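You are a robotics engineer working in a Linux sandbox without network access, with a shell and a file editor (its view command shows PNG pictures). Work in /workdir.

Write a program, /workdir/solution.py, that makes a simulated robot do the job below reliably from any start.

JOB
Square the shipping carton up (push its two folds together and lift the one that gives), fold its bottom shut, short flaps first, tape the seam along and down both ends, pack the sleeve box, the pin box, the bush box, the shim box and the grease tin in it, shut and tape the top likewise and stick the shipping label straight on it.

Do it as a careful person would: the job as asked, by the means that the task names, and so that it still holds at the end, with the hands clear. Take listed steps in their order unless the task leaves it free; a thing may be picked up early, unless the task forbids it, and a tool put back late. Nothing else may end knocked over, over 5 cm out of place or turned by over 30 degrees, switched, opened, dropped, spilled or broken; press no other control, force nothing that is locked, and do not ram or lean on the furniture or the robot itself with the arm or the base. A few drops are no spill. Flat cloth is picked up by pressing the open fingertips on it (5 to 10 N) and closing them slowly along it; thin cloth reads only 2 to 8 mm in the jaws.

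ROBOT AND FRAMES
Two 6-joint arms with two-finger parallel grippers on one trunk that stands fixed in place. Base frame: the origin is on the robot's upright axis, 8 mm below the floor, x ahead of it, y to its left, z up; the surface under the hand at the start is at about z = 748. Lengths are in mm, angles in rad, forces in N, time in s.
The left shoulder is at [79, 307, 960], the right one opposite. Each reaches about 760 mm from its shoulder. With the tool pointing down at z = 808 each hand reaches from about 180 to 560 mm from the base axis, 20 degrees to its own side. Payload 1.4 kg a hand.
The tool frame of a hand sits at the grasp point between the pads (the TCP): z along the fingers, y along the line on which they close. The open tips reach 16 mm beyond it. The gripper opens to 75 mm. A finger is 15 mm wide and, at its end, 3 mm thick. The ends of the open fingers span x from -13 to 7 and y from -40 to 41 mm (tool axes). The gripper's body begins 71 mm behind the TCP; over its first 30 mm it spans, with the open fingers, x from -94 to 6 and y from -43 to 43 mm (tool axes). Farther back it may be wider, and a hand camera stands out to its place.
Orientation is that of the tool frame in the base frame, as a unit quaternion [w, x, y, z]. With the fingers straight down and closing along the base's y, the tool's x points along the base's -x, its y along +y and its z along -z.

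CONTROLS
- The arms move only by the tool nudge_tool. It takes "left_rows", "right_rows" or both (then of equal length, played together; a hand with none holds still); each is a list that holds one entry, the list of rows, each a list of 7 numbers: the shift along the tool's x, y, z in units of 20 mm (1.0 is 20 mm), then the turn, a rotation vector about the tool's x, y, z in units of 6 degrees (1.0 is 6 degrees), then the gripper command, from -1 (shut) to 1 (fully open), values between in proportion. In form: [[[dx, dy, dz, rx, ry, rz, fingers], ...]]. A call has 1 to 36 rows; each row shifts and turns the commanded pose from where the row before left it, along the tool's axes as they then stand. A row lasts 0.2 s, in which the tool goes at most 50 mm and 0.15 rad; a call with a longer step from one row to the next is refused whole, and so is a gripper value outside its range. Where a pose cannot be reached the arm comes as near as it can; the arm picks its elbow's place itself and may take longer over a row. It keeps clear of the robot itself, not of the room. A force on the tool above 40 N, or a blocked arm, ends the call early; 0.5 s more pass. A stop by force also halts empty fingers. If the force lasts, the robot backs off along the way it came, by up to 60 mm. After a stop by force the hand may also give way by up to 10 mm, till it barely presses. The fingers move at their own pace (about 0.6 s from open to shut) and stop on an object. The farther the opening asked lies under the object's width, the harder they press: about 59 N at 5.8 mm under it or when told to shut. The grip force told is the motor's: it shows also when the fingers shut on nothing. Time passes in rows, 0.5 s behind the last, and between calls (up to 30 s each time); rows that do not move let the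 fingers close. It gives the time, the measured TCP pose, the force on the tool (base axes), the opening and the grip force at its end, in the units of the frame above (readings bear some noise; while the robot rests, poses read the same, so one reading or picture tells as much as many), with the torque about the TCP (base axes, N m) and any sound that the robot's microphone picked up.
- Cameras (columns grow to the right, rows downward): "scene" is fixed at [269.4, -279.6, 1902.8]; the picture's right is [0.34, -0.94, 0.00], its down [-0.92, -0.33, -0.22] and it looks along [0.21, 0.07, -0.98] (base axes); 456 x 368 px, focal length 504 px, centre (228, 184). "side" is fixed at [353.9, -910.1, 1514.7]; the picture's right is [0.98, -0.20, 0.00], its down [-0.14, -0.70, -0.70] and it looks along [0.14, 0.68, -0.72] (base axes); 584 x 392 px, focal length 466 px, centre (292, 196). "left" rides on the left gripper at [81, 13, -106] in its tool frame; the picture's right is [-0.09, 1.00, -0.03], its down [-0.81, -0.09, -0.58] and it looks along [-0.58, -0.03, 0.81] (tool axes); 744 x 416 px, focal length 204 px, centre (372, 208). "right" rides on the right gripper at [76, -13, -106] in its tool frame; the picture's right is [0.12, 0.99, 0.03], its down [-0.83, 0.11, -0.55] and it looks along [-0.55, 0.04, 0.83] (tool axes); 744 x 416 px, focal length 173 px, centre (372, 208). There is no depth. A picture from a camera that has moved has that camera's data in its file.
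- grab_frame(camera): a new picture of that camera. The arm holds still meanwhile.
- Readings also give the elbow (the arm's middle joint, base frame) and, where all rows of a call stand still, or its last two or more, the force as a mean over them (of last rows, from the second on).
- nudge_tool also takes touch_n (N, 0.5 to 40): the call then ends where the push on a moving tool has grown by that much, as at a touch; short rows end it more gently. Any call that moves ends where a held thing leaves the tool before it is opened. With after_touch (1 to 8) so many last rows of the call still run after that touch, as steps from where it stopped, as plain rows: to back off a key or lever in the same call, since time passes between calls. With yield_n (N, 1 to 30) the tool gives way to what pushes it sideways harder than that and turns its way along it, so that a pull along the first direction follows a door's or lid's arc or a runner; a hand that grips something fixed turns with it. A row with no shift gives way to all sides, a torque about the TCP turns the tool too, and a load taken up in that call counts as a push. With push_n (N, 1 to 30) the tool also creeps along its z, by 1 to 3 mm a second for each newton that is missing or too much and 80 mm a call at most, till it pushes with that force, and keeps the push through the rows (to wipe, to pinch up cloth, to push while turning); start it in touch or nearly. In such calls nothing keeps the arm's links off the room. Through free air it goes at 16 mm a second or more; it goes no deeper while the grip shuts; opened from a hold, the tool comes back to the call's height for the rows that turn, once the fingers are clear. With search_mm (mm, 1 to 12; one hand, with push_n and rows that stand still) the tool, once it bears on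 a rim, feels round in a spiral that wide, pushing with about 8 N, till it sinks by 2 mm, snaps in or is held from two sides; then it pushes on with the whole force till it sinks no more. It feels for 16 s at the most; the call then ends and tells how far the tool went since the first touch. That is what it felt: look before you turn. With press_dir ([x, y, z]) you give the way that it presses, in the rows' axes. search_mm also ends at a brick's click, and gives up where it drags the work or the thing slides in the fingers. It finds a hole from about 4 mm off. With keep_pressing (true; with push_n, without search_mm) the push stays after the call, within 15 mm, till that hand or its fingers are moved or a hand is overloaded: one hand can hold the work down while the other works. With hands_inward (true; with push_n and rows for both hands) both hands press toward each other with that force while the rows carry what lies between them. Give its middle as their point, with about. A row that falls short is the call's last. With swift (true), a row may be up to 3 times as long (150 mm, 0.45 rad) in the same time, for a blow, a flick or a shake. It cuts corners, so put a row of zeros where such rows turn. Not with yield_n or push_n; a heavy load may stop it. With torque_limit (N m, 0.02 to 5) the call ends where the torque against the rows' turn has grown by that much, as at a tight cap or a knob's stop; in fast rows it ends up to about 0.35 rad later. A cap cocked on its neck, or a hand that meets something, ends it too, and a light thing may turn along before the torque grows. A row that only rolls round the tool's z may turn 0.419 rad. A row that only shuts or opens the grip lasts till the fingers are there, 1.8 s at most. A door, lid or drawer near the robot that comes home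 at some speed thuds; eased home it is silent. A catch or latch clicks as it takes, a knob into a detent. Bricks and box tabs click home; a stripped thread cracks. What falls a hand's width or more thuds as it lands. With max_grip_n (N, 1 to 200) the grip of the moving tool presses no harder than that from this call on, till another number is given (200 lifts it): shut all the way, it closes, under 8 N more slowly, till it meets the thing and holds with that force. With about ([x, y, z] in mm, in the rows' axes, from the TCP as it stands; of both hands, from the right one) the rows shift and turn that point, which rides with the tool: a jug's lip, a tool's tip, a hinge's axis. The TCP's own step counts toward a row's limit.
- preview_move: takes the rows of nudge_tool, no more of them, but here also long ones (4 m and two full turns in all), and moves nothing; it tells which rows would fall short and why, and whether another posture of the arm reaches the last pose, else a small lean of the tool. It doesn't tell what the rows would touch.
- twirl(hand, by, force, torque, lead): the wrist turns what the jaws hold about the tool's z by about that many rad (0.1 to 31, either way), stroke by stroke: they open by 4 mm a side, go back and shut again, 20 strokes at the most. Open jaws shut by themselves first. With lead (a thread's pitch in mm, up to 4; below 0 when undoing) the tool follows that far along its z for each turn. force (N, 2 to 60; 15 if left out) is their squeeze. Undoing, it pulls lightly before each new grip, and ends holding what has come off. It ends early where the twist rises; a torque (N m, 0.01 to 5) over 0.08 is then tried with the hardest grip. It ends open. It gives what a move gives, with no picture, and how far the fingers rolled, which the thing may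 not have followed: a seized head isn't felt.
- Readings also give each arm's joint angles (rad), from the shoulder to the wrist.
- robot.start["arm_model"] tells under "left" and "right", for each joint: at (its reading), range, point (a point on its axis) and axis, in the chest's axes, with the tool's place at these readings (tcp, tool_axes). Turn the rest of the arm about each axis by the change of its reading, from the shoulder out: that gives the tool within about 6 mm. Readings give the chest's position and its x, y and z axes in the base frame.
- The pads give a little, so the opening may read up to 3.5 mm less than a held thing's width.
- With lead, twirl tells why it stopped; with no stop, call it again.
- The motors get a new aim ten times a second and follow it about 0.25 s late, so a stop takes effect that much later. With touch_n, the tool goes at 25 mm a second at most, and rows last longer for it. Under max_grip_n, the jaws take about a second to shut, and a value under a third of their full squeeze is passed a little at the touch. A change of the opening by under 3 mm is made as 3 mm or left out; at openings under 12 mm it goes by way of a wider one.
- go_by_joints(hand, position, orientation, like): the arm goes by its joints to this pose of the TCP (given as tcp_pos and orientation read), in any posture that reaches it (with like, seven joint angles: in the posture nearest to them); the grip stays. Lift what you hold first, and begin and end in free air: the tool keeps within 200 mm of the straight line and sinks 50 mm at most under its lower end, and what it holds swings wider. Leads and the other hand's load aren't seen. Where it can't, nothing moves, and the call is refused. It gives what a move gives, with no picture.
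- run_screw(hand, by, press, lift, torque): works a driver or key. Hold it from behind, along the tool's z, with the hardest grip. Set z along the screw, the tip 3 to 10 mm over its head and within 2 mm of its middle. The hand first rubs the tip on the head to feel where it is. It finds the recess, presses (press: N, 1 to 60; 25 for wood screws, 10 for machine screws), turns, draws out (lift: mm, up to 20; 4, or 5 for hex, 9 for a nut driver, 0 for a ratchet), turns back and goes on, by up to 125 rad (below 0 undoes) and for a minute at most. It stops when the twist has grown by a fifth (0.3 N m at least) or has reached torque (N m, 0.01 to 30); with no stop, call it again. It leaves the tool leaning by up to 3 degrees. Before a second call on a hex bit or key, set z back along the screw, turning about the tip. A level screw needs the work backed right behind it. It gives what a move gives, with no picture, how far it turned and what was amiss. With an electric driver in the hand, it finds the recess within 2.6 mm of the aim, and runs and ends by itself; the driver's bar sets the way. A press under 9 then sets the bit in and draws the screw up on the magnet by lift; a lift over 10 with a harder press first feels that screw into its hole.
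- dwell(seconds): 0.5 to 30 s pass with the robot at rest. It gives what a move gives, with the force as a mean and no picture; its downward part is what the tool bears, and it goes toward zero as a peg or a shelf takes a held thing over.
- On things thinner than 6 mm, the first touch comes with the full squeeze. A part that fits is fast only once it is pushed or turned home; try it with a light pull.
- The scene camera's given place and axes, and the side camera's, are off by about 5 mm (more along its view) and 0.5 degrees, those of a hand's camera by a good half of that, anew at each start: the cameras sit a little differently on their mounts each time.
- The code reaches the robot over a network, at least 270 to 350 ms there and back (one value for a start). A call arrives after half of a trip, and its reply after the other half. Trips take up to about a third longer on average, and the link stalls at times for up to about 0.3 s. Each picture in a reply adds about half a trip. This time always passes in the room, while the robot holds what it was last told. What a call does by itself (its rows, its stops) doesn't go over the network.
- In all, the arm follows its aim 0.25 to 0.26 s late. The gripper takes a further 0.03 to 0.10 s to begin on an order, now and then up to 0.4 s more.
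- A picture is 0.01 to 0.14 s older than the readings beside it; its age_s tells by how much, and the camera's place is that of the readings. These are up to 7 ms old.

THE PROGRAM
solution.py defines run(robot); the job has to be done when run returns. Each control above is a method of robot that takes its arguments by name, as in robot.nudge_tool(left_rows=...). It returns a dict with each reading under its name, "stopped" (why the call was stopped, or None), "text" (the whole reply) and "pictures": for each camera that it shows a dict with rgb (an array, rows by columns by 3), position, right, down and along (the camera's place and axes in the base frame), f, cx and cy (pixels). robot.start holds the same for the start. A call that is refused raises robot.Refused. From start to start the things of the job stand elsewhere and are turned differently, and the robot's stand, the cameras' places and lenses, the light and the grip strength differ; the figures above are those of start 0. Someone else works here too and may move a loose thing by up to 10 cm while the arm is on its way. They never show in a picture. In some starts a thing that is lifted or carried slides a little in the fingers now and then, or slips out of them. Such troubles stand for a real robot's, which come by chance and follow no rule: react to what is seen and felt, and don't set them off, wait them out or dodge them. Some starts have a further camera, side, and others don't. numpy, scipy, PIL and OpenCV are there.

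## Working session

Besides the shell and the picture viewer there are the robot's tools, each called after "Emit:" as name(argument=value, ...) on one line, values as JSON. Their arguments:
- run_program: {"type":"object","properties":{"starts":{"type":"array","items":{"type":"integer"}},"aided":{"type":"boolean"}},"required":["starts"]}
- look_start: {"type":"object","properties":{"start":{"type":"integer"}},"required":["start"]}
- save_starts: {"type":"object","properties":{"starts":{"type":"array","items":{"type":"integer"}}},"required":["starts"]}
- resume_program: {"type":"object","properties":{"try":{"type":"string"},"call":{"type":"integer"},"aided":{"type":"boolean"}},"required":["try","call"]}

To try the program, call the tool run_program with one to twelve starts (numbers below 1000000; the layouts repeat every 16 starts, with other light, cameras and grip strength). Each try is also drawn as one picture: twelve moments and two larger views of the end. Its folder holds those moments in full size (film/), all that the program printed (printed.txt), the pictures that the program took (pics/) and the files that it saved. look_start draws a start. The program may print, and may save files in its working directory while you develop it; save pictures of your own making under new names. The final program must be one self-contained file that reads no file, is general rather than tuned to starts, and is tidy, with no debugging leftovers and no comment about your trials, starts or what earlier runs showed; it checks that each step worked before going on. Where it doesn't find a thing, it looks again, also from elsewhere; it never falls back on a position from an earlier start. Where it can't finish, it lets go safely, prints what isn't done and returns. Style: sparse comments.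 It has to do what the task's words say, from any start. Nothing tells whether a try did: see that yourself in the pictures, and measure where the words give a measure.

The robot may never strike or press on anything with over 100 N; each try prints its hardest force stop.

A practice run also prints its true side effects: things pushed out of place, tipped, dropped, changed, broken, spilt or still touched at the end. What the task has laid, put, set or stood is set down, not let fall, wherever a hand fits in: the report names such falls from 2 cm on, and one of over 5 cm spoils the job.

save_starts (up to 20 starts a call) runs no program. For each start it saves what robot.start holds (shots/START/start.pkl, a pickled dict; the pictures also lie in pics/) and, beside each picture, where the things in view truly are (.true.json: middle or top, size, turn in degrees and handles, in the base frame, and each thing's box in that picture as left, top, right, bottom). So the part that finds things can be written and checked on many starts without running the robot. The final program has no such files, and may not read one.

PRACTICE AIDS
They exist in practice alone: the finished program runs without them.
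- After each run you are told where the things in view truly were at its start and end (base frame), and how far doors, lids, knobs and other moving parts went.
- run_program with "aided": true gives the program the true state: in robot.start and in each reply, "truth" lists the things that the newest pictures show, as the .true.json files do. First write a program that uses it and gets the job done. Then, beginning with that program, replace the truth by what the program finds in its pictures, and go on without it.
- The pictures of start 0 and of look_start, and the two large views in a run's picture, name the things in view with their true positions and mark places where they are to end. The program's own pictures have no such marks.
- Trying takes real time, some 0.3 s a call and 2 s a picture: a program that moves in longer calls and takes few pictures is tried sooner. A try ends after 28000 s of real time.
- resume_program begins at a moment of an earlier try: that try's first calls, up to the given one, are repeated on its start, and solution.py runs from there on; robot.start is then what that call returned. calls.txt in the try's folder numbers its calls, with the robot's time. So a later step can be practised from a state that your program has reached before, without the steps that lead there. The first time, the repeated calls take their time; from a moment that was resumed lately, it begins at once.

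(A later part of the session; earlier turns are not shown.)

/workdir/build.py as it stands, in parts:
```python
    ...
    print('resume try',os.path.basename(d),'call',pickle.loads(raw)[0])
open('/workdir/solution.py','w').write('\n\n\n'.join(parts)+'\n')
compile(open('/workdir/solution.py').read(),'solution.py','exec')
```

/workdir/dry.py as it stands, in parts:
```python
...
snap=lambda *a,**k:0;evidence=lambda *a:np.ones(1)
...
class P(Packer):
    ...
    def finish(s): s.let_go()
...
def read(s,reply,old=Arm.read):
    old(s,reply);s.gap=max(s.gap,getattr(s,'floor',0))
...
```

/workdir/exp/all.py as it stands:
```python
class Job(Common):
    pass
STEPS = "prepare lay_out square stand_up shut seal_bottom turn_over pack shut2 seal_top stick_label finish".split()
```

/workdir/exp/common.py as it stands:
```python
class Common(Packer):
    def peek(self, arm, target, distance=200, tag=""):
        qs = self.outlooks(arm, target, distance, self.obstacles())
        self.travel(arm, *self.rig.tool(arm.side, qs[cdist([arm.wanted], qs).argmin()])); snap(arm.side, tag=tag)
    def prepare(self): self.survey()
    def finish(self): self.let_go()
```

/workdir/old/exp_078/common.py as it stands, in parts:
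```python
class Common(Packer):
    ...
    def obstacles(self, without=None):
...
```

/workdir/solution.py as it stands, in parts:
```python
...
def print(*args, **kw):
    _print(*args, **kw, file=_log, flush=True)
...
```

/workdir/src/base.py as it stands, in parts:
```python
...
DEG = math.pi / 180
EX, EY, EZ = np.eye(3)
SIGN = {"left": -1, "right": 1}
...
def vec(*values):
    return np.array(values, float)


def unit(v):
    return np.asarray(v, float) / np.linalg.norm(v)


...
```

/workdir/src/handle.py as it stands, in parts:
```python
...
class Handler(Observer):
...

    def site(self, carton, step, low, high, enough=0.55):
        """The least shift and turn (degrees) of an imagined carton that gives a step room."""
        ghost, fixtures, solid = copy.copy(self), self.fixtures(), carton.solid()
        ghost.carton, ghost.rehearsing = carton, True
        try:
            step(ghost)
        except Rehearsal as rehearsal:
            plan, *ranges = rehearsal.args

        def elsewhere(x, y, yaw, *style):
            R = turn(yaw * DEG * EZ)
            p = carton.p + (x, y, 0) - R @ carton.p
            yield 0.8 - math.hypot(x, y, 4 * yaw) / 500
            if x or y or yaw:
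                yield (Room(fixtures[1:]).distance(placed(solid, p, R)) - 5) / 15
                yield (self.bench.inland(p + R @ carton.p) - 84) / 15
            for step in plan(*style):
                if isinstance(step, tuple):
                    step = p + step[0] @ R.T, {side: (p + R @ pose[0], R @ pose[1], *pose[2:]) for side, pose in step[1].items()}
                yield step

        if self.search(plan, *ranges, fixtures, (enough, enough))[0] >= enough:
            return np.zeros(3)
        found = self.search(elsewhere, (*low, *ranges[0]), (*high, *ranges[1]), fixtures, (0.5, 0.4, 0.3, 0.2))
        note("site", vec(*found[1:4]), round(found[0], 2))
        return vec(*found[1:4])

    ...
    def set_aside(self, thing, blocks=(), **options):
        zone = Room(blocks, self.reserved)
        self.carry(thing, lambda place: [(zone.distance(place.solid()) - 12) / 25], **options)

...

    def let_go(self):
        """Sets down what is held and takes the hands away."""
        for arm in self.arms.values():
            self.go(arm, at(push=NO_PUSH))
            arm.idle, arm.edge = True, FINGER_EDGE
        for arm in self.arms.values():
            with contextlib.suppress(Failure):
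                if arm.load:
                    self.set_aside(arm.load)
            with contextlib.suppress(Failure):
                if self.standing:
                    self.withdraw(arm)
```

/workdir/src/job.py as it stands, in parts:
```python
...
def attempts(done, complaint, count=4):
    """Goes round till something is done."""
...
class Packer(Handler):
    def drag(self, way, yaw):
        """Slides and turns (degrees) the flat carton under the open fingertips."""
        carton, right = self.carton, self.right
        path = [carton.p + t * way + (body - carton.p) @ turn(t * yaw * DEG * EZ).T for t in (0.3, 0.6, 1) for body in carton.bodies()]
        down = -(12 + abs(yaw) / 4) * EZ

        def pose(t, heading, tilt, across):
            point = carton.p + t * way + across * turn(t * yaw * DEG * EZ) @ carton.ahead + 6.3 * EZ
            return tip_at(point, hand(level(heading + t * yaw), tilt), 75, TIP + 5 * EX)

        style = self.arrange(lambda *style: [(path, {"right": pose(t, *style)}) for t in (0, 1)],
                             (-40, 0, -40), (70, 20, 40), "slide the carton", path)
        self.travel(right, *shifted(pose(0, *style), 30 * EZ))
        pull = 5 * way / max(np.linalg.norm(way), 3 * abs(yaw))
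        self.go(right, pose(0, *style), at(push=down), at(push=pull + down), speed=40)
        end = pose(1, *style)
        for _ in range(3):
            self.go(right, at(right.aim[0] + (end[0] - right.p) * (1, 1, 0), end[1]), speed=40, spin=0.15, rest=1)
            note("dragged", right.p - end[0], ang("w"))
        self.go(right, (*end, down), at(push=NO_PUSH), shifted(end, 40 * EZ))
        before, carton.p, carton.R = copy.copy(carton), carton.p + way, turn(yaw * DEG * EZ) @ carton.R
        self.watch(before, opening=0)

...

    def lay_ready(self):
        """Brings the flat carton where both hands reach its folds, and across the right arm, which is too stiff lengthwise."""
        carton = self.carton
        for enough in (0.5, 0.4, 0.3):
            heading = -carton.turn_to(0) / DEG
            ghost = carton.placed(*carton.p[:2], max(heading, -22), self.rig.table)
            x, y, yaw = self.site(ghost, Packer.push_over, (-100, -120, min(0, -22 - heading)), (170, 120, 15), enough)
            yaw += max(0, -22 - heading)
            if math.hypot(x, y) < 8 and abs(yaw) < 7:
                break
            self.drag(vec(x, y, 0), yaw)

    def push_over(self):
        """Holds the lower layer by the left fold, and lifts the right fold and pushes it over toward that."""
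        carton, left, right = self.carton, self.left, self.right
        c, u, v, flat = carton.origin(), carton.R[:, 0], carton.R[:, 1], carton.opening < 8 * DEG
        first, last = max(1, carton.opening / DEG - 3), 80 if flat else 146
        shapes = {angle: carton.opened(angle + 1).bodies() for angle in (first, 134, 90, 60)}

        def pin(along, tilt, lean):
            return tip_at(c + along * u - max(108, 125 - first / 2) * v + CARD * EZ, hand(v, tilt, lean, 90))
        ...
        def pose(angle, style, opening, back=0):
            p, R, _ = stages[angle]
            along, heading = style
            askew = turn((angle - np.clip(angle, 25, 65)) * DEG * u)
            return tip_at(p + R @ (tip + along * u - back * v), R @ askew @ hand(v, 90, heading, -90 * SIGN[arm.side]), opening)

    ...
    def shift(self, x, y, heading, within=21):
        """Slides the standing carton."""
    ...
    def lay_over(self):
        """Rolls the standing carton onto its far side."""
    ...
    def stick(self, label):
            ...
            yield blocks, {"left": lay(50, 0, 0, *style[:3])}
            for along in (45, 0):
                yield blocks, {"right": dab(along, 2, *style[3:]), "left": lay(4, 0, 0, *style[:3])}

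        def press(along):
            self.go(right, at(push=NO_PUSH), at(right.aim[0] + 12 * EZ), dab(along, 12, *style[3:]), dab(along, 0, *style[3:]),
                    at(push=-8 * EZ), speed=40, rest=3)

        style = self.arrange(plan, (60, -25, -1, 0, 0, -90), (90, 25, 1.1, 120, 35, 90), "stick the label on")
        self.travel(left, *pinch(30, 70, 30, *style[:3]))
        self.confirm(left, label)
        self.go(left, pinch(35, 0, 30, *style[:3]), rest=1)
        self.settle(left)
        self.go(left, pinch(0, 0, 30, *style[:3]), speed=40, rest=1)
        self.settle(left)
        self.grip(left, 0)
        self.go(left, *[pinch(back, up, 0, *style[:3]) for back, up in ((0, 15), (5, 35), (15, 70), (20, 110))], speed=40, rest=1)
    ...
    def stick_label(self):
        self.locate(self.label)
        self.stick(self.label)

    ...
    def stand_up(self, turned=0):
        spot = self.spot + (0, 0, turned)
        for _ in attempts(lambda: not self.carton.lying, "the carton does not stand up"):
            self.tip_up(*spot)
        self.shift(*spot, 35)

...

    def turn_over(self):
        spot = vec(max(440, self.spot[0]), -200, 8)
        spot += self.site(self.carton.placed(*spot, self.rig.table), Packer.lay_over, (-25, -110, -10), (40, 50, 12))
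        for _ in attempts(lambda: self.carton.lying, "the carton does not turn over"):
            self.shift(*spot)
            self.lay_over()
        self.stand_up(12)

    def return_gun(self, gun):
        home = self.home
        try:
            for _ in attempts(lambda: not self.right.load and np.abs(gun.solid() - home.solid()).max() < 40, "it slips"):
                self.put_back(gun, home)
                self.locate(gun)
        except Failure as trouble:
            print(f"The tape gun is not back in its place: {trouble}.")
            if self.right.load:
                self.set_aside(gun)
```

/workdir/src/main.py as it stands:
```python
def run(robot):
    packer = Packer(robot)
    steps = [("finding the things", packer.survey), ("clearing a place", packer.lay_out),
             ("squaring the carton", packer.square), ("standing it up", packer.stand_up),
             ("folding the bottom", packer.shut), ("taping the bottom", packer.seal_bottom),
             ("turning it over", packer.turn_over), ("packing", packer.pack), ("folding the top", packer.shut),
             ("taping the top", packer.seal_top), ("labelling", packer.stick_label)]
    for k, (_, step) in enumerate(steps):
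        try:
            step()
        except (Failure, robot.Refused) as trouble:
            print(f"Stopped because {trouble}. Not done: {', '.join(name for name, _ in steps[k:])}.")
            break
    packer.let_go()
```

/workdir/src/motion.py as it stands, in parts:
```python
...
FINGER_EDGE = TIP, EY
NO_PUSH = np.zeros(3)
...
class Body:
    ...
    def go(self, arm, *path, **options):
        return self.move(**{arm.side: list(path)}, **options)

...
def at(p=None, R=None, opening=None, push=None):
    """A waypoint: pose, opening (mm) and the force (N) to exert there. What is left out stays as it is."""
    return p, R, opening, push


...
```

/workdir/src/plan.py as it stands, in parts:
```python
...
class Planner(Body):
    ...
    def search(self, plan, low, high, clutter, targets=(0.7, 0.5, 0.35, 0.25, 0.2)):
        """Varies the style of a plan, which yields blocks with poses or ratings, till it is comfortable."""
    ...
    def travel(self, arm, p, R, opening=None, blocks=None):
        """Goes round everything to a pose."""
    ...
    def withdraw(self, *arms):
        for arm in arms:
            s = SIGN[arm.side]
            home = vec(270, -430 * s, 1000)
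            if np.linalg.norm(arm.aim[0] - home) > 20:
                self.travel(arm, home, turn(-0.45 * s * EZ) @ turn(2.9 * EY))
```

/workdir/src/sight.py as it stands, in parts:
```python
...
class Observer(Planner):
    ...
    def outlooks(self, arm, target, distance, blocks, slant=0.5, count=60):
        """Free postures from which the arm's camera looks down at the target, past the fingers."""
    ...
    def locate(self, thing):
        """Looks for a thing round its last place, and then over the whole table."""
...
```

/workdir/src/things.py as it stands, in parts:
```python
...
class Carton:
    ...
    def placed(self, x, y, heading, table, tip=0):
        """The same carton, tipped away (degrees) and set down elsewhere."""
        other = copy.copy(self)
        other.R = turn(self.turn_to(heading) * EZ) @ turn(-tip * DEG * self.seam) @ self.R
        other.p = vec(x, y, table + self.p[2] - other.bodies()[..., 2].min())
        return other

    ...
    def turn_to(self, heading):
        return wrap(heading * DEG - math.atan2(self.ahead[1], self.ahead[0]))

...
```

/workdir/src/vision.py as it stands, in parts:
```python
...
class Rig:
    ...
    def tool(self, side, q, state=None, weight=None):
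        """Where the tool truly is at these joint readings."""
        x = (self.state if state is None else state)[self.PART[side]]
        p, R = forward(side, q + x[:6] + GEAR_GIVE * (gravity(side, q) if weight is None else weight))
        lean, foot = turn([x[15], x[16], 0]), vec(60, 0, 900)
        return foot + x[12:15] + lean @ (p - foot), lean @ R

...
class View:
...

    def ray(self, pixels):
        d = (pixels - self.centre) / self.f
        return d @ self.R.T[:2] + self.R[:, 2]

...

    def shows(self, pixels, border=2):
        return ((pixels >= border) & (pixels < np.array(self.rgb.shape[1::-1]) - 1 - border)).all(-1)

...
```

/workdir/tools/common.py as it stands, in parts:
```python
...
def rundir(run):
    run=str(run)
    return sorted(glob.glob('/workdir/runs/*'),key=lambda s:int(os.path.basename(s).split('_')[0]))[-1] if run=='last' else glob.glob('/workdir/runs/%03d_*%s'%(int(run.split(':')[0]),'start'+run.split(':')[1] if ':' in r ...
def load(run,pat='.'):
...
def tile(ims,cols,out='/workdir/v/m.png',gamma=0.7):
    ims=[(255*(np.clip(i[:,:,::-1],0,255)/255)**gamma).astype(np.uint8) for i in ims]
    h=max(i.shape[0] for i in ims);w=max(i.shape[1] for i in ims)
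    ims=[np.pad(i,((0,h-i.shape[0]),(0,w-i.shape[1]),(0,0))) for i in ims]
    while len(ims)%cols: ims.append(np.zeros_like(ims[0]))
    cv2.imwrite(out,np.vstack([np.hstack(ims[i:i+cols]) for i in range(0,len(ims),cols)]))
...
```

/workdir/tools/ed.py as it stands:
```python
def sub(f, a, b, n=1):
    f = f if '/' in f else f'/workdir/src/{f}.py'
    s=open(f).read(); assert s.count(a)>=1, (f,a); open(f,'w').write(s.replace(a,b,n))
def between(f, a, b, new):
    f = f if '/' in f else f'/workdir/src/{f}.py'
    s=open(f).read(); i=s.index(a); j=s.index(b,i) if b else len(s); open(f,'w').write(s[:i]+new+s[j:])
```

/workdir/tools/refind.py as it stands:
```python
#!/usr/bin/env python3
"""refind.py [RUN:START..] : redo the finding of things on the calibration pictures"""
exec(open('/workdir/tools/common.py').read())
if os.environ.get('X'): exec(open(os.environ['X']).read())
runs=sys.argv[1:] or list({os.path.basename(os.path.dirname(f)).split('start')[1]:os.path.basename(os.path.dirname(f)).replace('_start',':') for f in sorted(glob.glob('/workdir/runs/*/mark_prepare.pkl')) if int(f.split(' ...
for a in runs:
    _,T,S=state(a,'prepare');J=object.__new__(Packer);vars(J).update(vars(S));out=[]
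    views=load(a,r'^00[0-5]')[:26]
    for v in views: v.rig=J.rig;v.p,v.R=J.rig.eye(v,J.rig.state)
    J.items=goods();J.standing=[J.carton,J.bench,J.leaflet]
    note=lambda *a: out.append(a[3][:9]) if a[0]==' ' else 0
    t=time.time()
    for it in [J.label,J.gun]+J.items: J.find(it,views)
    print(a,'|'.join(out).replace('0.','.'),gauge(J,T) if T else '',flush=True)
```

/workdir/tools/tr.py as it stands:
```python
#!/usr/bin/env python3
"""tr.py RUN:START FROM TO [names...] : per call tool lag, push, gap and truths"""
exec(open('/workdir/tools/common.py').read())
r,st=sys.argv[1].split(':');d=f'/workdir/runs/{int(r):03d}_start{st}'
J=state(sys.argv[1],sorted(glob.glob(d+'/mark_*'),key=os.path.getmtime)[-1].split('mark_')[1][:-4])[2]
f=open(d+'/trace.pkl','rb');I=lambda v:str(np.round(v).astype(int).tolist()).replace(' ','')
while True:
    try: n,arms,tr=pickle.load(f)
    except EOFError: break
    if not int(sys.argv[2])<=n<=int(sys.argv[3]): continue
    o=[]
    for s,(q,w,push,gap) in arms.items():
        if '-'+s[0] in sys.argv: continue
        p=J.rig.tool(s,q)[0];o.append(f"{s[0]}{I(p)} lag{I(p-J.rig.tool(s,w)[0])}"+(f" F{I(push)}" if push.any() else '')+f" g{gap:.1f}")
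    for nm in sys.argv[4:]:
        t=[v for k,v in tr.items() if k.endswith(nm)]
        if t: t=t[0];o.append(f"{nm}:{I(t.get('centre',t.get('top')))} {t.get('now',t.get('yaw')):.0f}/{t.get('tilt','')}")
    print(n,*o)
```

```bash
cd /workdir && ./ls_ 098 | cut -c1-700; echo; ./lg 098 61 | grep -B1 -A5 "^slide" | cut -c1-130; ./lg 097 | grep -A13 -m1 "^square" | cut -c1-130; cat /tmp/dryall.txt | cut -c1-60 | head -16; ./ds
```

```text
#### 098_start51 prepare@51 MISSED the fingers do not get round the pin box lay_out@121 square@223 stand_up@241 shut@285 seal_bottom@389................(snap) turn_over@438 pack@618 shut2@672 seal_top@758...............(snap) MISSED the label has moved stick_label@815 finish@818 
#### 098_start56 prepare@52 lay_out@89 square@147 stand_up@164 shut@205 seal_bottom@302................(snap) turn_over@350 MISSED the sleeve box has moved pack@608 shut2@663 cannot tape gunright -2.35 seal_top@767...............(snap) stick_label@813 finish@817 
#### 098_start61 prepare@51 lay_out@87 site [128.7  22.9 -22.2] 0.48 site [44.7 51.5  0.5] 0.66 square@164 stand_up@179 shut@223 seal_bottom@323...............(snap) site [ 12.7 -90.3   5.4] 0.61 turn_over@375 pack@549 shut2@601 cannot tape gunright -0.64 seal_top@706...............(snap) stick_label@749 finish@753 
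#### 098_start63 prepare@52 lay_out@89 square@145 stand_up@160 shut@203 seal_bottom@298...............(snap) site [-10.4  -6.5   1.5] 0.77 turn_over@367 pack@619 shut2@672 seal_top@755................(snap).(snap) stick_label@803 finish@806 

site [128.7  22.9 -22.2] 0.48
slide the carton [15. 10.  0.] 1.0 
dragged [-24.4   3.3  -5.2] w=2.0 in [403, -243, 810, -104]
dragged [-21.9   1.   -5.6] w=2.0 in [403, -243, 810, -104]
dragged [-19.2   3.4  -5.7] w=2.0 in [403, -243, 810, -104]
watch [ 411.  -329.7  739.7] [-25.4   3.5] 4.5 2.0 [-0.  0. -0. -0.] [0.99, 0.96, 0.96] w=2.0 in [404, -243, 810, -104]
site [44.7 51.5  0.5] 0.66
slide the carton [15. 10.  0.] 1.0 
dragged [-5.8 -2.6 -3.7] w=2.0 in [445, -201, 810, -104]
dragged [-5.5 -3.  -4.5] w=2.0 in [445, -201, 810, -104]
dragged [-4.7 -2.5 -4.8] w=2.0 in [445, -201, 810, -104]
watch [ 450.2 -287.1  739.8] [-5.5 -8.9] -0.8 2.0 [-0.  0. -0. -0.] [1.0, 0.97, 0.97] w=2.0 in [445, -200, 810, -104]
square the carton [ 12.   31.9 -25.  -35.6  34.1   9.2  10.1] 0.69 
square the carton [ 12.4  34.9 -10.4 -29.5  46.5  -5.   -1.5] 0.91 
  pin 9.367529890820606 [-2.5 -0.6  6.4] w=2.0 in [521, -104, 809, -138] tilt 0
pin0 [ 1.8  2.8 -3.6]
  pin 3.9901353920267866 [-1.2 -1.6  0.1] w=2.0 in [526, -111, 809, -140] tilt 0
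step 2.2
scoop1 [-2.6  1.1 -2.6] w=2.7 in [526, -111, 809, -139] tilt 0
   8 -0.1 [ 3.1 -1.8 -5.3] w=7.6 in [526, -111, 809, -139] tilt 0
   18 -0.1 [ 7.9 -3.2 -8.8] w=14.7 in [526, -111, 809, -139] tilt 0
   31 0.1 [ 11.3  -4.1 -13. ] w=25.4 in [527, -111, 809, -139] tilt 0
   49 0.1 [  9.3  -5.3 -11.4] w=41.9 in [527, -111, 809, -139] tilt 0
   72 0.1 [  8.5  -4.4 -10.2] w=64.8 in [527, -111, 809, -139] tilt 0
   80 0.1 [ 6.2 -4.1 -9.4] w=74.1 in [527, -111, 809, -139] tilt 0
watch [ 509.4 -186.5  774.6] [ -2.8 -13.3] -1.7 27.5 [ 0.  0. -0.  0.] [0.91, 0.88, 0.89, 0.88, 0.44, 0.03] w=27.2 in [528, -111, 
square the carton [  3.   39.8  -6.4 -28.   43.7  -5.    0. ] 0.96 
0 GR SL PI TA SL squ squ sta fol3 fol mov TA tap TA mov mov 
1 BU site[64.2  1.6 -6.7]0.66 sli squ6 squ sta fol4 fol mov 
2 PI3 squ squ sta fol4 fol mov tap TA mov mov sta pac2 pac2 
3 GR SL site[ 0.5  4.1 -2.1]0.78 squ3 squ sta fol4 fol mov T
4 SH GR SL squ squ sta fol4 fol mov TA tap TA mov mov sta pa
5 site[-25.  -35.4  -0.4]0.6 site[89.4 -1.7  4.2]0.62 sli sq
6 squ squ sta fol3 fol mov TA tap TA mov mov sta pac2 SL pac
7 site[46.2  2.9 -2.1]0.71 sli TA squ squ sta fol5 fol mov T
8 SL2 BU squ squ sta fol4 fol mov TA tap TA mov mov sta pac3
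9 GR SL site[-11.   14.9 -11. ]0.7 TA sli TA squ squ sta fol
10 GR BU site[  1.4  19.7 -12. ]0.7 sli TA squ squ sta fol4 
11 GR SL PI site[-17.5  -8.4 -12.7]0.69 sli squ7 squ sta fol
12 SL BU GR TA GR squ squ sta fol4 fol mov TA tap TA mov mov
13 PI BU site[113.6  -2.1 -21.1]0.52 sli squ squ sta fol4 fo
14 BU GR SL sli squ squ sta fol4 fol mov TA tap TA mov mov s
15 GR SL squ squ sta fol4 fol mov TA tap TA site[ -7.1 -10.9
0:1241s 1:1151s 2:1082s 3:1173s 4:1279s 5:1181s 6:1154s 7:1122s 8:1208s 9:1218s 10:1238s 11:1180s 12:1223s 13:1221s 14:1225s 15:1211s 
```

```bash
cd /workdir && cat > /tmp/e.py <<'E'
exec(open('/workdir/tools/ed.py').read())
between('job','    def lay_ready(self):','    def push_over(self):','''    def lay_ready(self):
        """Brings the flat carton's folds within reach, and across the right arm, which is too stiff lengthwise."""
        def wish(x, y, yaw):
            # It turns under the fingertips only while it slides.
            return 1 + min((math.hypot(x, y) - 5 * abs(yaw)) / 30, (yaw - self.carton.turn_to(-18) / DEG) / 22)

        for enough in (0.5, 0.4, 0.3):
            x, y, yaw = self.site(self.carton, Packer.push_over, (-100, -140, -28), (170, 140, 28), enough, wish)
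            if math.hypot(x, y) < 8:
                break
            self.drag(vec(x, y, 0), yaw)

''')
sub('job','''        down = -(12 + abs(yaw) / 4) * EZ
''','')
sub('job','''        pull = 5 * way / max(np.linalg.norm(way), 3 * abs(yaw))
        self.go(right, pose(0, *style), at(push=down), at(push=pull + down), speed=40)''','''        self.go(right, pose(0, *style), at(push=-12 * EZ), at(push=5 * unit(way) - 12 * EZ), speed=40)''')
sub('job','(*end, down)','(*end, -12 * EZ)')
sub('handle','def site(self, carton, step, low, high, enough=0.55):','def site(self, carton, step, low, high, enough=0.55, wish=lambda *way: 1):')
sub('handle','''            yield 0.8 - math.hypot(x, y, 4 * yaw) / 500
''','''            yield 0.8 - math.hypot(x, y, 4 * yaw) / 500
            yield wish(x, y, yaw)
''')
sub('handle','if self.search(plan, *ranges, fixtures, (enough, enough))[0] >= enough:','if wish(0, 0, 0) >= enough and self.search(plan, *ranges, fixtures, (enough, enough))[0] >= enough:')
E
python3 /tmp/e.py; export OMP_NUM_THREADS=1; printf '%s\n' 1 3 5 7 9 10 11 13 14 96:45:lay_out 96:46:lay_out | xargs -P2 -n1 ./dry.py --to=stand_up | cut -c1-150; ./lg 098 51 | grep -B3 -A4 "MISSED" | cut -c1-150
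```

```text
1 BU site[72.5 12.8 -3.9]0.65 sli TA squ squ sta 74c 198s cpu9
3 GR SL site[ 3.5 11.9 -0.8]0.77 sli squ6 squ sta 74c 205s cpu10
7 site[43.5  4.  -3.3]0.71 sli TA squ squ sta 65c 174s cpu11
5 site[-25.  -35.4  -0.4]0.6 site[91.9  0.   1.6]0.62 sli squ squ5 sta 53c 153s cpu12
9 GR SL site[-24.   45.1 -11.3]0.66 sli TA squ squ sta 85c 220s cpu12
10 GR BU site[ 2.9 27.7 -5.2]0.73 sli TA squ squ sta 85c 229s cpu14
11 GR SL PI site[-22.2  56.9 -13.8]0.64 sli squ6 squ sta 85c 223s cpu8
13 PI BU site[111.6  -1.4 -21.7]0.52 sli squ squ sta 74c 203s cpu8
14 BU site[-65.9 -72.9  22.1]0.54 sli squ squ sta 63c 169s cpu3
96:46:lay_out site[-24.6 -94.7  21.9]0.54 TA sli squ squ sta 62c 165s cpu2
96:45:lay_out site[121.2  15.5 -25.1]0.48 sli squ6 squ sta 52c 146s cpu8
  put [ 0.4 -1.7  0.9]
move the pin box [ 18.9  26.2   0.    1.5 204.6  38.4] 0.85 
  hover 0.94 [0.5 2.  0. ]
MISSED the fingers do not get round the pin box
  pin box [350.6  -4.7 163.2] 0.57 0.68 0.910
move the pin box [ 10.7  39.5  -0.   45.3 240.9  89.7] 0.8 
  hover 0.94 [-0.8 -0.3  0. ]
  down [-0.5  1.2 -1.5]
--
  label [628.4 -77.2 -69.8] 0.29 0.79 1.000
stick the label on [ 67.5 -25.   -0.2  42.4  20.1 -16.7] 0.11 0.11 1l J6 | 0.11 1l ball[88, 14, -120]@[420, -176, 871] | 0.16 3l J6
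  hover 0.86 [-18.5  -3.6   0. ]
MISSED the label has moved
  label [616.9 -77.5 -70. ] 0.23 0.71 1.000
stick the label on [ 67.5 -25.   -0.7  48.9  15.8 -54.8] 0.08 0.08 1l J6 | 0.09 1l ball[88, 14, -120]@[408, -175, 871] | 0.14 3l J6
  hover 0.94 [-7.5 -3.9  0. ]
  bare 0.63 0.2
```

```bash
cd /workdir && ./lg 098 51 | sed -n 1,16p | cut -c1-110;  tools/tr.py 098:51 80 100 "pin box" -r | cut -c1-120 | sed -n 4,16p; tools/tr.py 098:51 760 775 "shipping label" "feeder" -r | cut -c1-160 | sed -n '1p;4p;8p'; ./lg 098 51 | tail -3; ls runs/098_start51/d | tail -12 | tr '\n' ' '; tools/refind.py 98:51
```

```text
#### 098_start51
  table [ 620.6 -366.3   -6.3] 0.51 0.68 1.000
  leaflet [ 743.  -338.8  -89.9] 0.59 0.84 1.000
flat [ 457.5 -306.   -98.2] 0.94 747.9
stayed 0.88 [ 1.1 -1.5 -0.1]
  table [ 614.9 -368.1   -6. ] 0.49 0.70 1.000
  leaflet [ 740.3 -335.8  -89.9] 0.61 0.90 1.000
  label [611.9 -79.7 -70. ] 0.42 0.71 1.000
  guesses [[0.45, 0.17], [0.47, 0.01], [0.52, 0.53], [0.54, 0.53], [0.44, 0.03], [0.42, 0.02]]
  tape gun [ 450.1 -692.4   -1.1] 0.54 0.53 1.000
  shim box [373.2 142.6  55.5] 0.69 0.80 0.919
  grease tin [488.8  -4.3  -1.5] 0.62 0.92 1.015
  sleeve box [ 365.3 -120.7   48.3] 0.66 0.85 0.922
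  pin box [397.2  30.3 168.8] 0.61 0.79 0.916
  bush box [560.5  96.  143.1] 0.64 0.86 0.927
== prepare call 51 t 107 
84 l[479,191,814] lag[-7,0,-5] g72.2 pin box:[400,45,758] 171/0
85 l[479,191,814] lag[-7,0,-5] g72.2 pin box:[400,45,758] 171/0
86 l[479,191,814] lag[-7,0,-5] g72.2 pin box:[400,45,758] 171/0
87 l[479,191,814] lag[-7,0,-5] g72.2 pin box:[400,45,758] 171/0
88 l[388,28,825] lag[-6,-3,0] g62.4 pin box:[400,45,758] 171/0
90 l[391,33,799] lag[-3,0,0] g62.4 pin box:[353,6,758] 166/0
91 l[391,34,795] lag[-3,1,-3] g62.4 pin box:[353,6,758] 166/0
92 l[397,30,801] lag[3,-3,2] g62.4 pin box:[353,6,758] 166/0
93 l[396,32,799] lag[2,-1,0] g62.4 pin box:[353,6,758] 166/0
94 l[393,32,799] lag[-1,-1,0] g62.4 pin box:[353,6,758] 166/0
95 l[395,31,787] lag[1,-2,12] g62.2 pin box:[353,6,758] 166/0
96 l[395,30,789] lag[0,-1,2] g62.4 pin box:[353,6,758] 166/0
97 l[395,30,789] lag[0,-1,2] g62.4 pin box:[353,6,758] 166/0
761 l[550,18,847] lag[3,4,-1] g0.0 shipping label:[621,-55,820] -68/0 feeder:[645,-45,783] -68/0
766 l[544,-96,894] lag[-2,3,-4] g30.0 shipping label:[621,-55,820] -68/0 feeder:[645,-45,783] -68/0
771 l[501,8,859] lag[-8,-4,-3] g30.0 shipping label:[621,-55,820] -68/0 feeder:[645,-45,783] -68/0
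label 0.82 [ -5.4  -4.3 -99.9] 1.4
== stick_label call 815 t 1806 
== finish call 818 t 1812 
0756_right.pkl 0758_left.pkl 0760_right.pkl 0762_left.pkl 0765_left.pkl 0770_right.pkl 0772_left.pkl 0775_left.pkl 0788_left.pkl 0794_left_label.pkl 0813_right.pkl 0815_right.pkl 98:51 .41 .72|.55 .53|.69 .80|.63 .93|.66 .85|.61 .80|.64 .86 lab 3/0 tap 2/-2 shi 1/-0/-0.9 gre 1/0/-2.2 sle 1/-0/-0.8 pin 0/0/-1.3 bus 2/-0/-0.8 car 1
```

```bash
cd /workdir && python3 - <<'E'
exec(open('/workdir/tools/ed.py').read())
sub('job','''        self.locate(self.label)
''','')
sub('job','(60, -25, -1, 0, 0, -90), (90, 25, 1.1,','(60, -36, -1, 0, 0, -90), (90, 36, 1.1,')
E
export OMP_NUM_THREADS=1; ./dry.py 98:51:seal_top 98:56:seal_top 96:48:seal_top 92:43:seal_top 92:44:seal_top -v | grep "^stick" | cut -c1-170; echo; grep -h "^[a-z][a-z ]* \[.*\] -\?0\.[01][0-9]* " runs/089*/log.txt runs/09*/log.txt | grep -v "^site\|^watch\|^label\|^flat" | sed 's/\[[^]]*\]//' | awk '{print}' | sort | cut -c1-110 | awk '{k=$1 $2 $3 $4; c[k]++; if(c[k]<=3) print}' | head -40
```

```text
stick the label on [ 67.8 -33.8  -0.6  33.6  35.  -12.9] 0.3 0.30 1l J6 | 0.34 3l J6 | 0.35 2l ball[88, 14, -120]@[427, -143, 871]
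stick the label on [90.  -5.8 -0.6 51.1 34.9 53.3] 0.9 
stick the label on [ 75.6 -19.9  -0.9  16.3   3.8  56.7] 0.67 
stick the label on [76.6 -7.1 -0.3 63.5 16.  74. ] 0.85 
stick the label on [70.1 -7.8 -0.4  7.2 10.9 77.2] 0.87 

fold the flaps  0.11 0.11 1l ball[-4, 12, -44]@[376, -126, 926] | 0.19 1r ball[-4, 34, -81]@[351, -322, 953] |
pack the pin box  0.17 0.17 6r link | 0.17 6r ball[-85, 34, -81]@[477, -261, 881] | 0.22 5r ball[88, -14, -120
pack the pin box  0.17 0.17 6r link | 0.18 6r ball[-85, 34, -81]@[505, -233, 878] | 0.31 5r ball[-85, 34, -81]
pack the sleeve box  0.17 0.17 6r link | 0.17 6r ball[-85, -34, -81]@[407, -88, 871] | 0.37 5r ball[88, 14, -1
pack the sleeve box  0.19 0.19 6r link | 0.19 6r ball[-85, -34, -81]@[390, -123, 887] | 0.33 5r ball[88, 14, -
square the carton  -0.18 0.30 1l J3 | 0.30 2l J3 | 0.30 3l J3
stand the carton up  0.13 0.13 1r J6 | 0.33 7r J3 | 0.44 0 value
stick the label on  0.08 0.08 1l J6 | 0.09 1l ball[88, 14, -120]@[408, -175, 871] | 0.14 3l J6
stick the label on  0.11 0.11 1l J6 | 0.11 1l ball[88, 14, -120]@[420, -176, 871] | 0.16 3l J6
```

```bash
cd /workdir && cat exp/all.py exp/common.py; for s in 61 63 51 56; do ls runs/098_start$s/d | tail -2 | tr '\n' ' '; done; cat > /tmp/o.py <<'E'
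exec(open('/workdir/tools/common.py').read())
ims=[]
for s in (61,63,51,56):
    f=sorted(os.listdir(rundir(f'98:{s}')+'/d'))[-2:]
    for n in f: ims.append(load(f'98:{s}',n)[0].rgb[:300,172:572][::-1,::-1])
tile(ims,4,gamma=.9)
E
python3 /tmp/o.py
```

```text
class Job(Common):
    pass
STEPS = "prepare lay_out square stand_up shut seal_bottom turn_over pack shut2 seal_top stick_label finish".split()
class Common(Packer):
    def peek(self, arm, target, distance=200, tag=""):
        qs = self.outlooks(arm, target, distance, self.obstacles())
        self.travel(arm, *self.rig.tool(arm.side, qs[cdist([arm.wanted], qs).argmin()])); snap(arm.side, tag=tag)
    def prepare(self): self.survey()
    def finish(self): self.let_go()
0747_right.pkl 0749_left.pkl 0800_right.pkl 0803_left.pkl 0813_right.pkl 0815_right.pkl 0811_right.pkl 0813_left.pkl 
```

View /workdir/v/m.png

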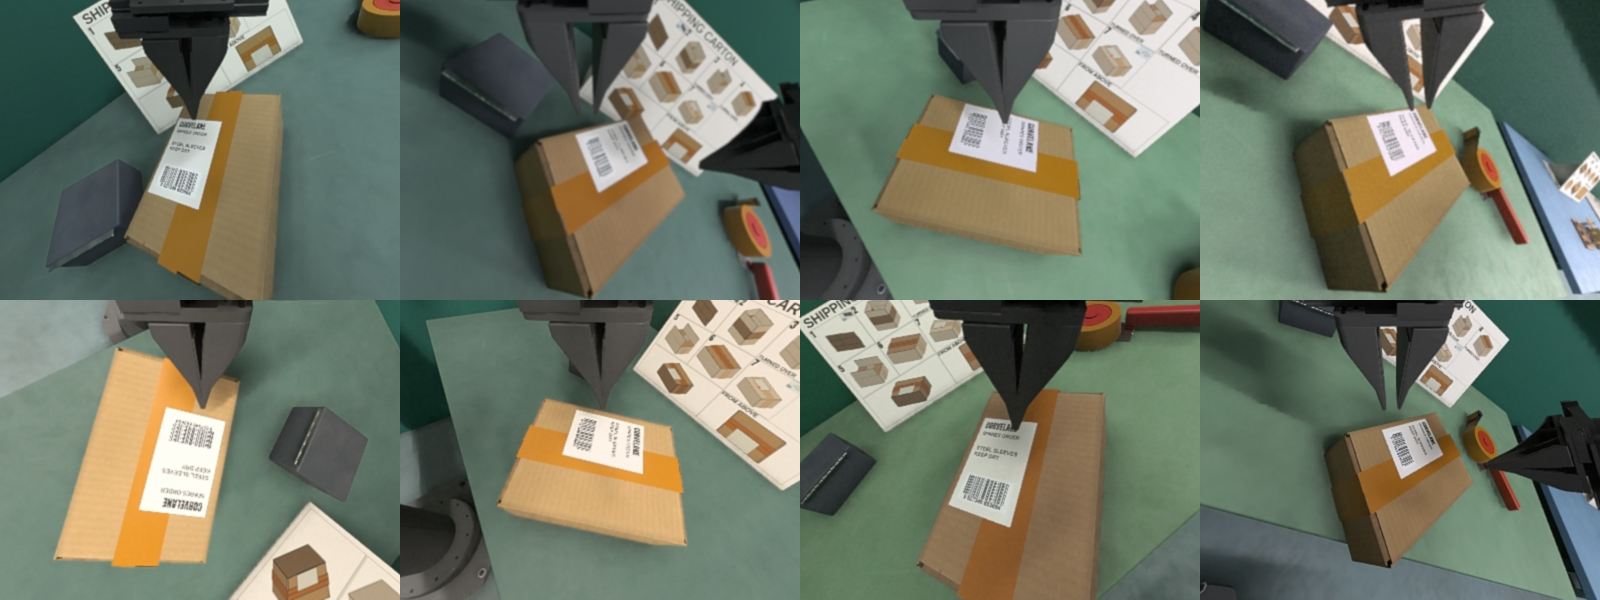

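```bash
cd /workdir && cat build.py; cat src/base.py | sed -n 1,40p; ./build.py final; cat > tools/lint.py <<'E'
#!/usr/bin/env python3
import ast,re,builtins,collections
s=open('/workdir/solution.py').read();t=ast.parse(s)
for f in ast.walk(t):
    if isinstance(f,ast.FunctionDef):
        st={n.id for n in ast.walk(f) if isinstance(n,ast.Name) and isinstance(n.ctx,ast.Store)}|{a.arg for a in f.args.args}
        ld={n.id for n in ast.walk(f) if isinstance(n,ast.Name) and isinstance(n.ctx,ast.Load)}
        u=st-ld-{'_','self'}
        if u: print('unused',f.name,u)
words=collections.Counter(re.findall(r'[A-Za-z_]\w*',re.sub(r'""".*?"""','',s,flags=re.S)))
defs={n.name for n in ast.walk(t) if isinstance(n,(ast.FunctionDef,ast.ClassDef))}|{n.id for n in ast.walk(t) if isinstance(n,ast.Name) and isinstance(n.ctx,ast.Store)}|{n.attr for n in ast.walk(t) if isinstance(n,ast.Attribute) and isinstance(n.ctx,ast.Store)}|{(a.asname or a.name) for n in ast.walk(t) if isinstance(n,(ast.Import,ast.ImportFrom)) for a in n.names}|{a.arg for a in ast.walk(t) if isinstance(a,ast.arg)}|{h.name for h in ast.walk(t) if isinstance(h,ast.ExceptHandler)}
print('once',[d for d in defs if d and words[d]==1])
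print('undefined',{n.id for n in ast.walk(t) if isinstance(n,ast.Name)}-defs-set(dir(builtins)))
L=s.split('\n');print(len(L),'lines; >125:',sum(len(l)>125 for l in L),'max',max(map(len,L)));print([l.strip() for l in L if '#' in l])
E
chmod +x tools/lint.py; tools/lint.py
```

```text
#!/usr/bin/env python3
"""build.py exp/X.py [RUN[:start] MARK]: dev solution.py; with RUN MARK embeds the state after that step."""
import sys,glob,base64,zlib,pickle,os
lib=[f for f in ('base','vision','motion','plan','things','sight','handle','job') if os.path.exists(f'/workdir/src/{f}.py')]
parts=[open(f'/workdir/src/{f}.py').read().strip('\n') for f in lib]
if sys.argv[1]=='final':
    import re
    parts.append(open('/workdir/src/main.py').read().strip('\n'))
    parts=[re.sub(r'(?m)^ *(if .*: )?(note|tell|snap)\(.*\)\n','',re.sub(r' *def tell\(.*\n.*\n.*\n\n','',p+'\n')).rstrip('\n') for p in parts]
else: parts+=[open('/workdir/src/dbg.py').read(),open('/workdir/exp/common.py').read(),open(sys.argv[1]).read()]
if len(sys.argv)>2:
    run,*st=sys.argv[2].split(':');d=glob.glob('/workdir/runs/%03d_*%s'%(int(run),'start'+st[0] if st else ''))[0]
    raw=open(f'{d}/mark_{sys.argv[3]}.pkl','rb').read()
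    parts.append(f'RESUME = ({sys.argv[3]!r}, {base64.b64encode(zlib.compress(raw))!r})')
    print('resume try',os.path.basename(d),'call',pickle.loads(raw)[0])
open('/workdir/solution.py','w').write('\n\n\n'.join(parts)+'\n')
compile(open('/workdir/solution.py').read(),'solution.py','exec')
import contextlib
import copy
import functools
import math
import re

import cv2
import numpy as np
from scipy.spatial.distance import cdist
from scipy.spatial.transform import Rotation

DEG = math.pi / 180
EX, EY, EZ = np.eye(3)
SIGN = {"left": -1, "right": 1}
LIMITS = np.array([[-2.583, 3.019], [-1.535, 2.059], [0.035, 3.054],
                   [-1.535, 1.535], [0.035, 3.106], [-2.059, 2.059]])
UPPER, FORE, FORE_BEND, WRIST = 264.0, 252.24, 0.2401, 74.0
HAND = np.array([44.0, 0.0, 166.3])
STIFFNESS = np.array([80.0, 80.0, 80.0, 10.0, 10.0, 10.0])
WRIST_DELAY = np.array([0, 0, 0, 0.6, 0.6, 0.6])
GEAR_GIVE = np.array([0.0008, 0.0012, 0.0006, 0.007, 0.009, 0.008])
USUAL_WEIGHT = np.array([0, 6.0, 5.0, 0.7, 0, 0])


class Failure(Exception):
    pass


class NoRoom(Failure):
    pass


class Missed(Failure):
    """A thing was not where it was thought to be, or has left the fingers."""


class Rehearsal(Exception):
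    """Hands over the plan of a step in place of doing it."""


once ['on_level']
undefined set()
2173 lines; >125: 27 max 140
['# It turns under the fingertips only while it slides.']
```

```bash
cd /workdir && grep -n "\.ray(\|on_level" src/*.py tools/common.py tools/db.py replay.py | cut -c1-80; python3 - <<'E'
exec(open('/workdir/tools/ed.py').read())
between('vision','    def ray(self, pixels):','    def shows(','')
between('job','    def turn_over(self):','    def return_gun(','''    def turn_over(self):
        carton, spot = self.carton, vec(max(440, self.spot[0]), -200, 8)
        spot += self.site(carton.placed(*spot, self.rig.table), Packer.lay_over, (-25, -110, -10), (40, 50, 12))
        for _ in attempts(lambda: carton.upper, "the carton does not turn over"):
            self.shift(*spot)
            self.lay_over()
            if carton.lying:
                self.stand_up(12)

''')
between('handle','    def let_go(self):',None,'''    def let_go(self):
        """Sets down what is held and takes the hands away."""
        regardless = contextlib.suppress(Failure, self.robot.Refused)
        for arm in self.arms.values():
            with regardless:
                self.go(arm, at(push=NO_PUSH))
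            arm.idle, arm.edge = True, FINGER_EDGE
        for arm in self.arms.values():
            with regardless:
                if arm.load:
                    self.set_aside(arm.load)
            with regardless:
                if self.standing:
                    self.withdraw(arm)
''')
sub('main','except (Failure, robot.Refused) as trouble:','except Exception as trouble:')
sub('base','import contextlib\n','''"""Squares a flat carton up, folds and tapes its bottom, packs it, shuts and tapes its top and labels it.

The hand cameras calibrate the arms on the flat carton and find all things. Each step is a plan of poses with a free
style, which is searched for reach and clearance, and is checked by sight, feel or sound before the next begins.
"""
import contextlib
''')
sub('/workdir/exp/common.py','''    def finish(self): self.let_go()''','''    def finish(self):
        c = self.carton
        for arm in self.arms.values():
            s = SIGN[arm.side]; target = c.p + s * 114 * c.seam
            qs = self.outlooks(arm, target, 230, self.obstacles(), 1.2, 40)
            if qs:
                cam = [self.rig.tool(arm.side, q) for q in qs]
                k = np.argmax([unit(p + R @ self.rig.mount[arm.side][0] - target) @ c.seam * s for p, R in cam])
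                self.travel(arm, *cam[k]); snap(arm.side, tag="end"); arm.idle = True
        self.let_go()''')
E
export OMP_NUM_THREADS=1; ./dry.py 98:61:seal_bottom --to=turn_over; ./build.py exp/all.py
```

```text
src/vision.py:128:    def on_level(self, pixels, z):
src/vision.py:129:        d = self.ray(pixels)
98:61:seal_bottom site[ 12.7 -90.3   5.4]0.61 mov mov sta1 32c 95s cpu10
```

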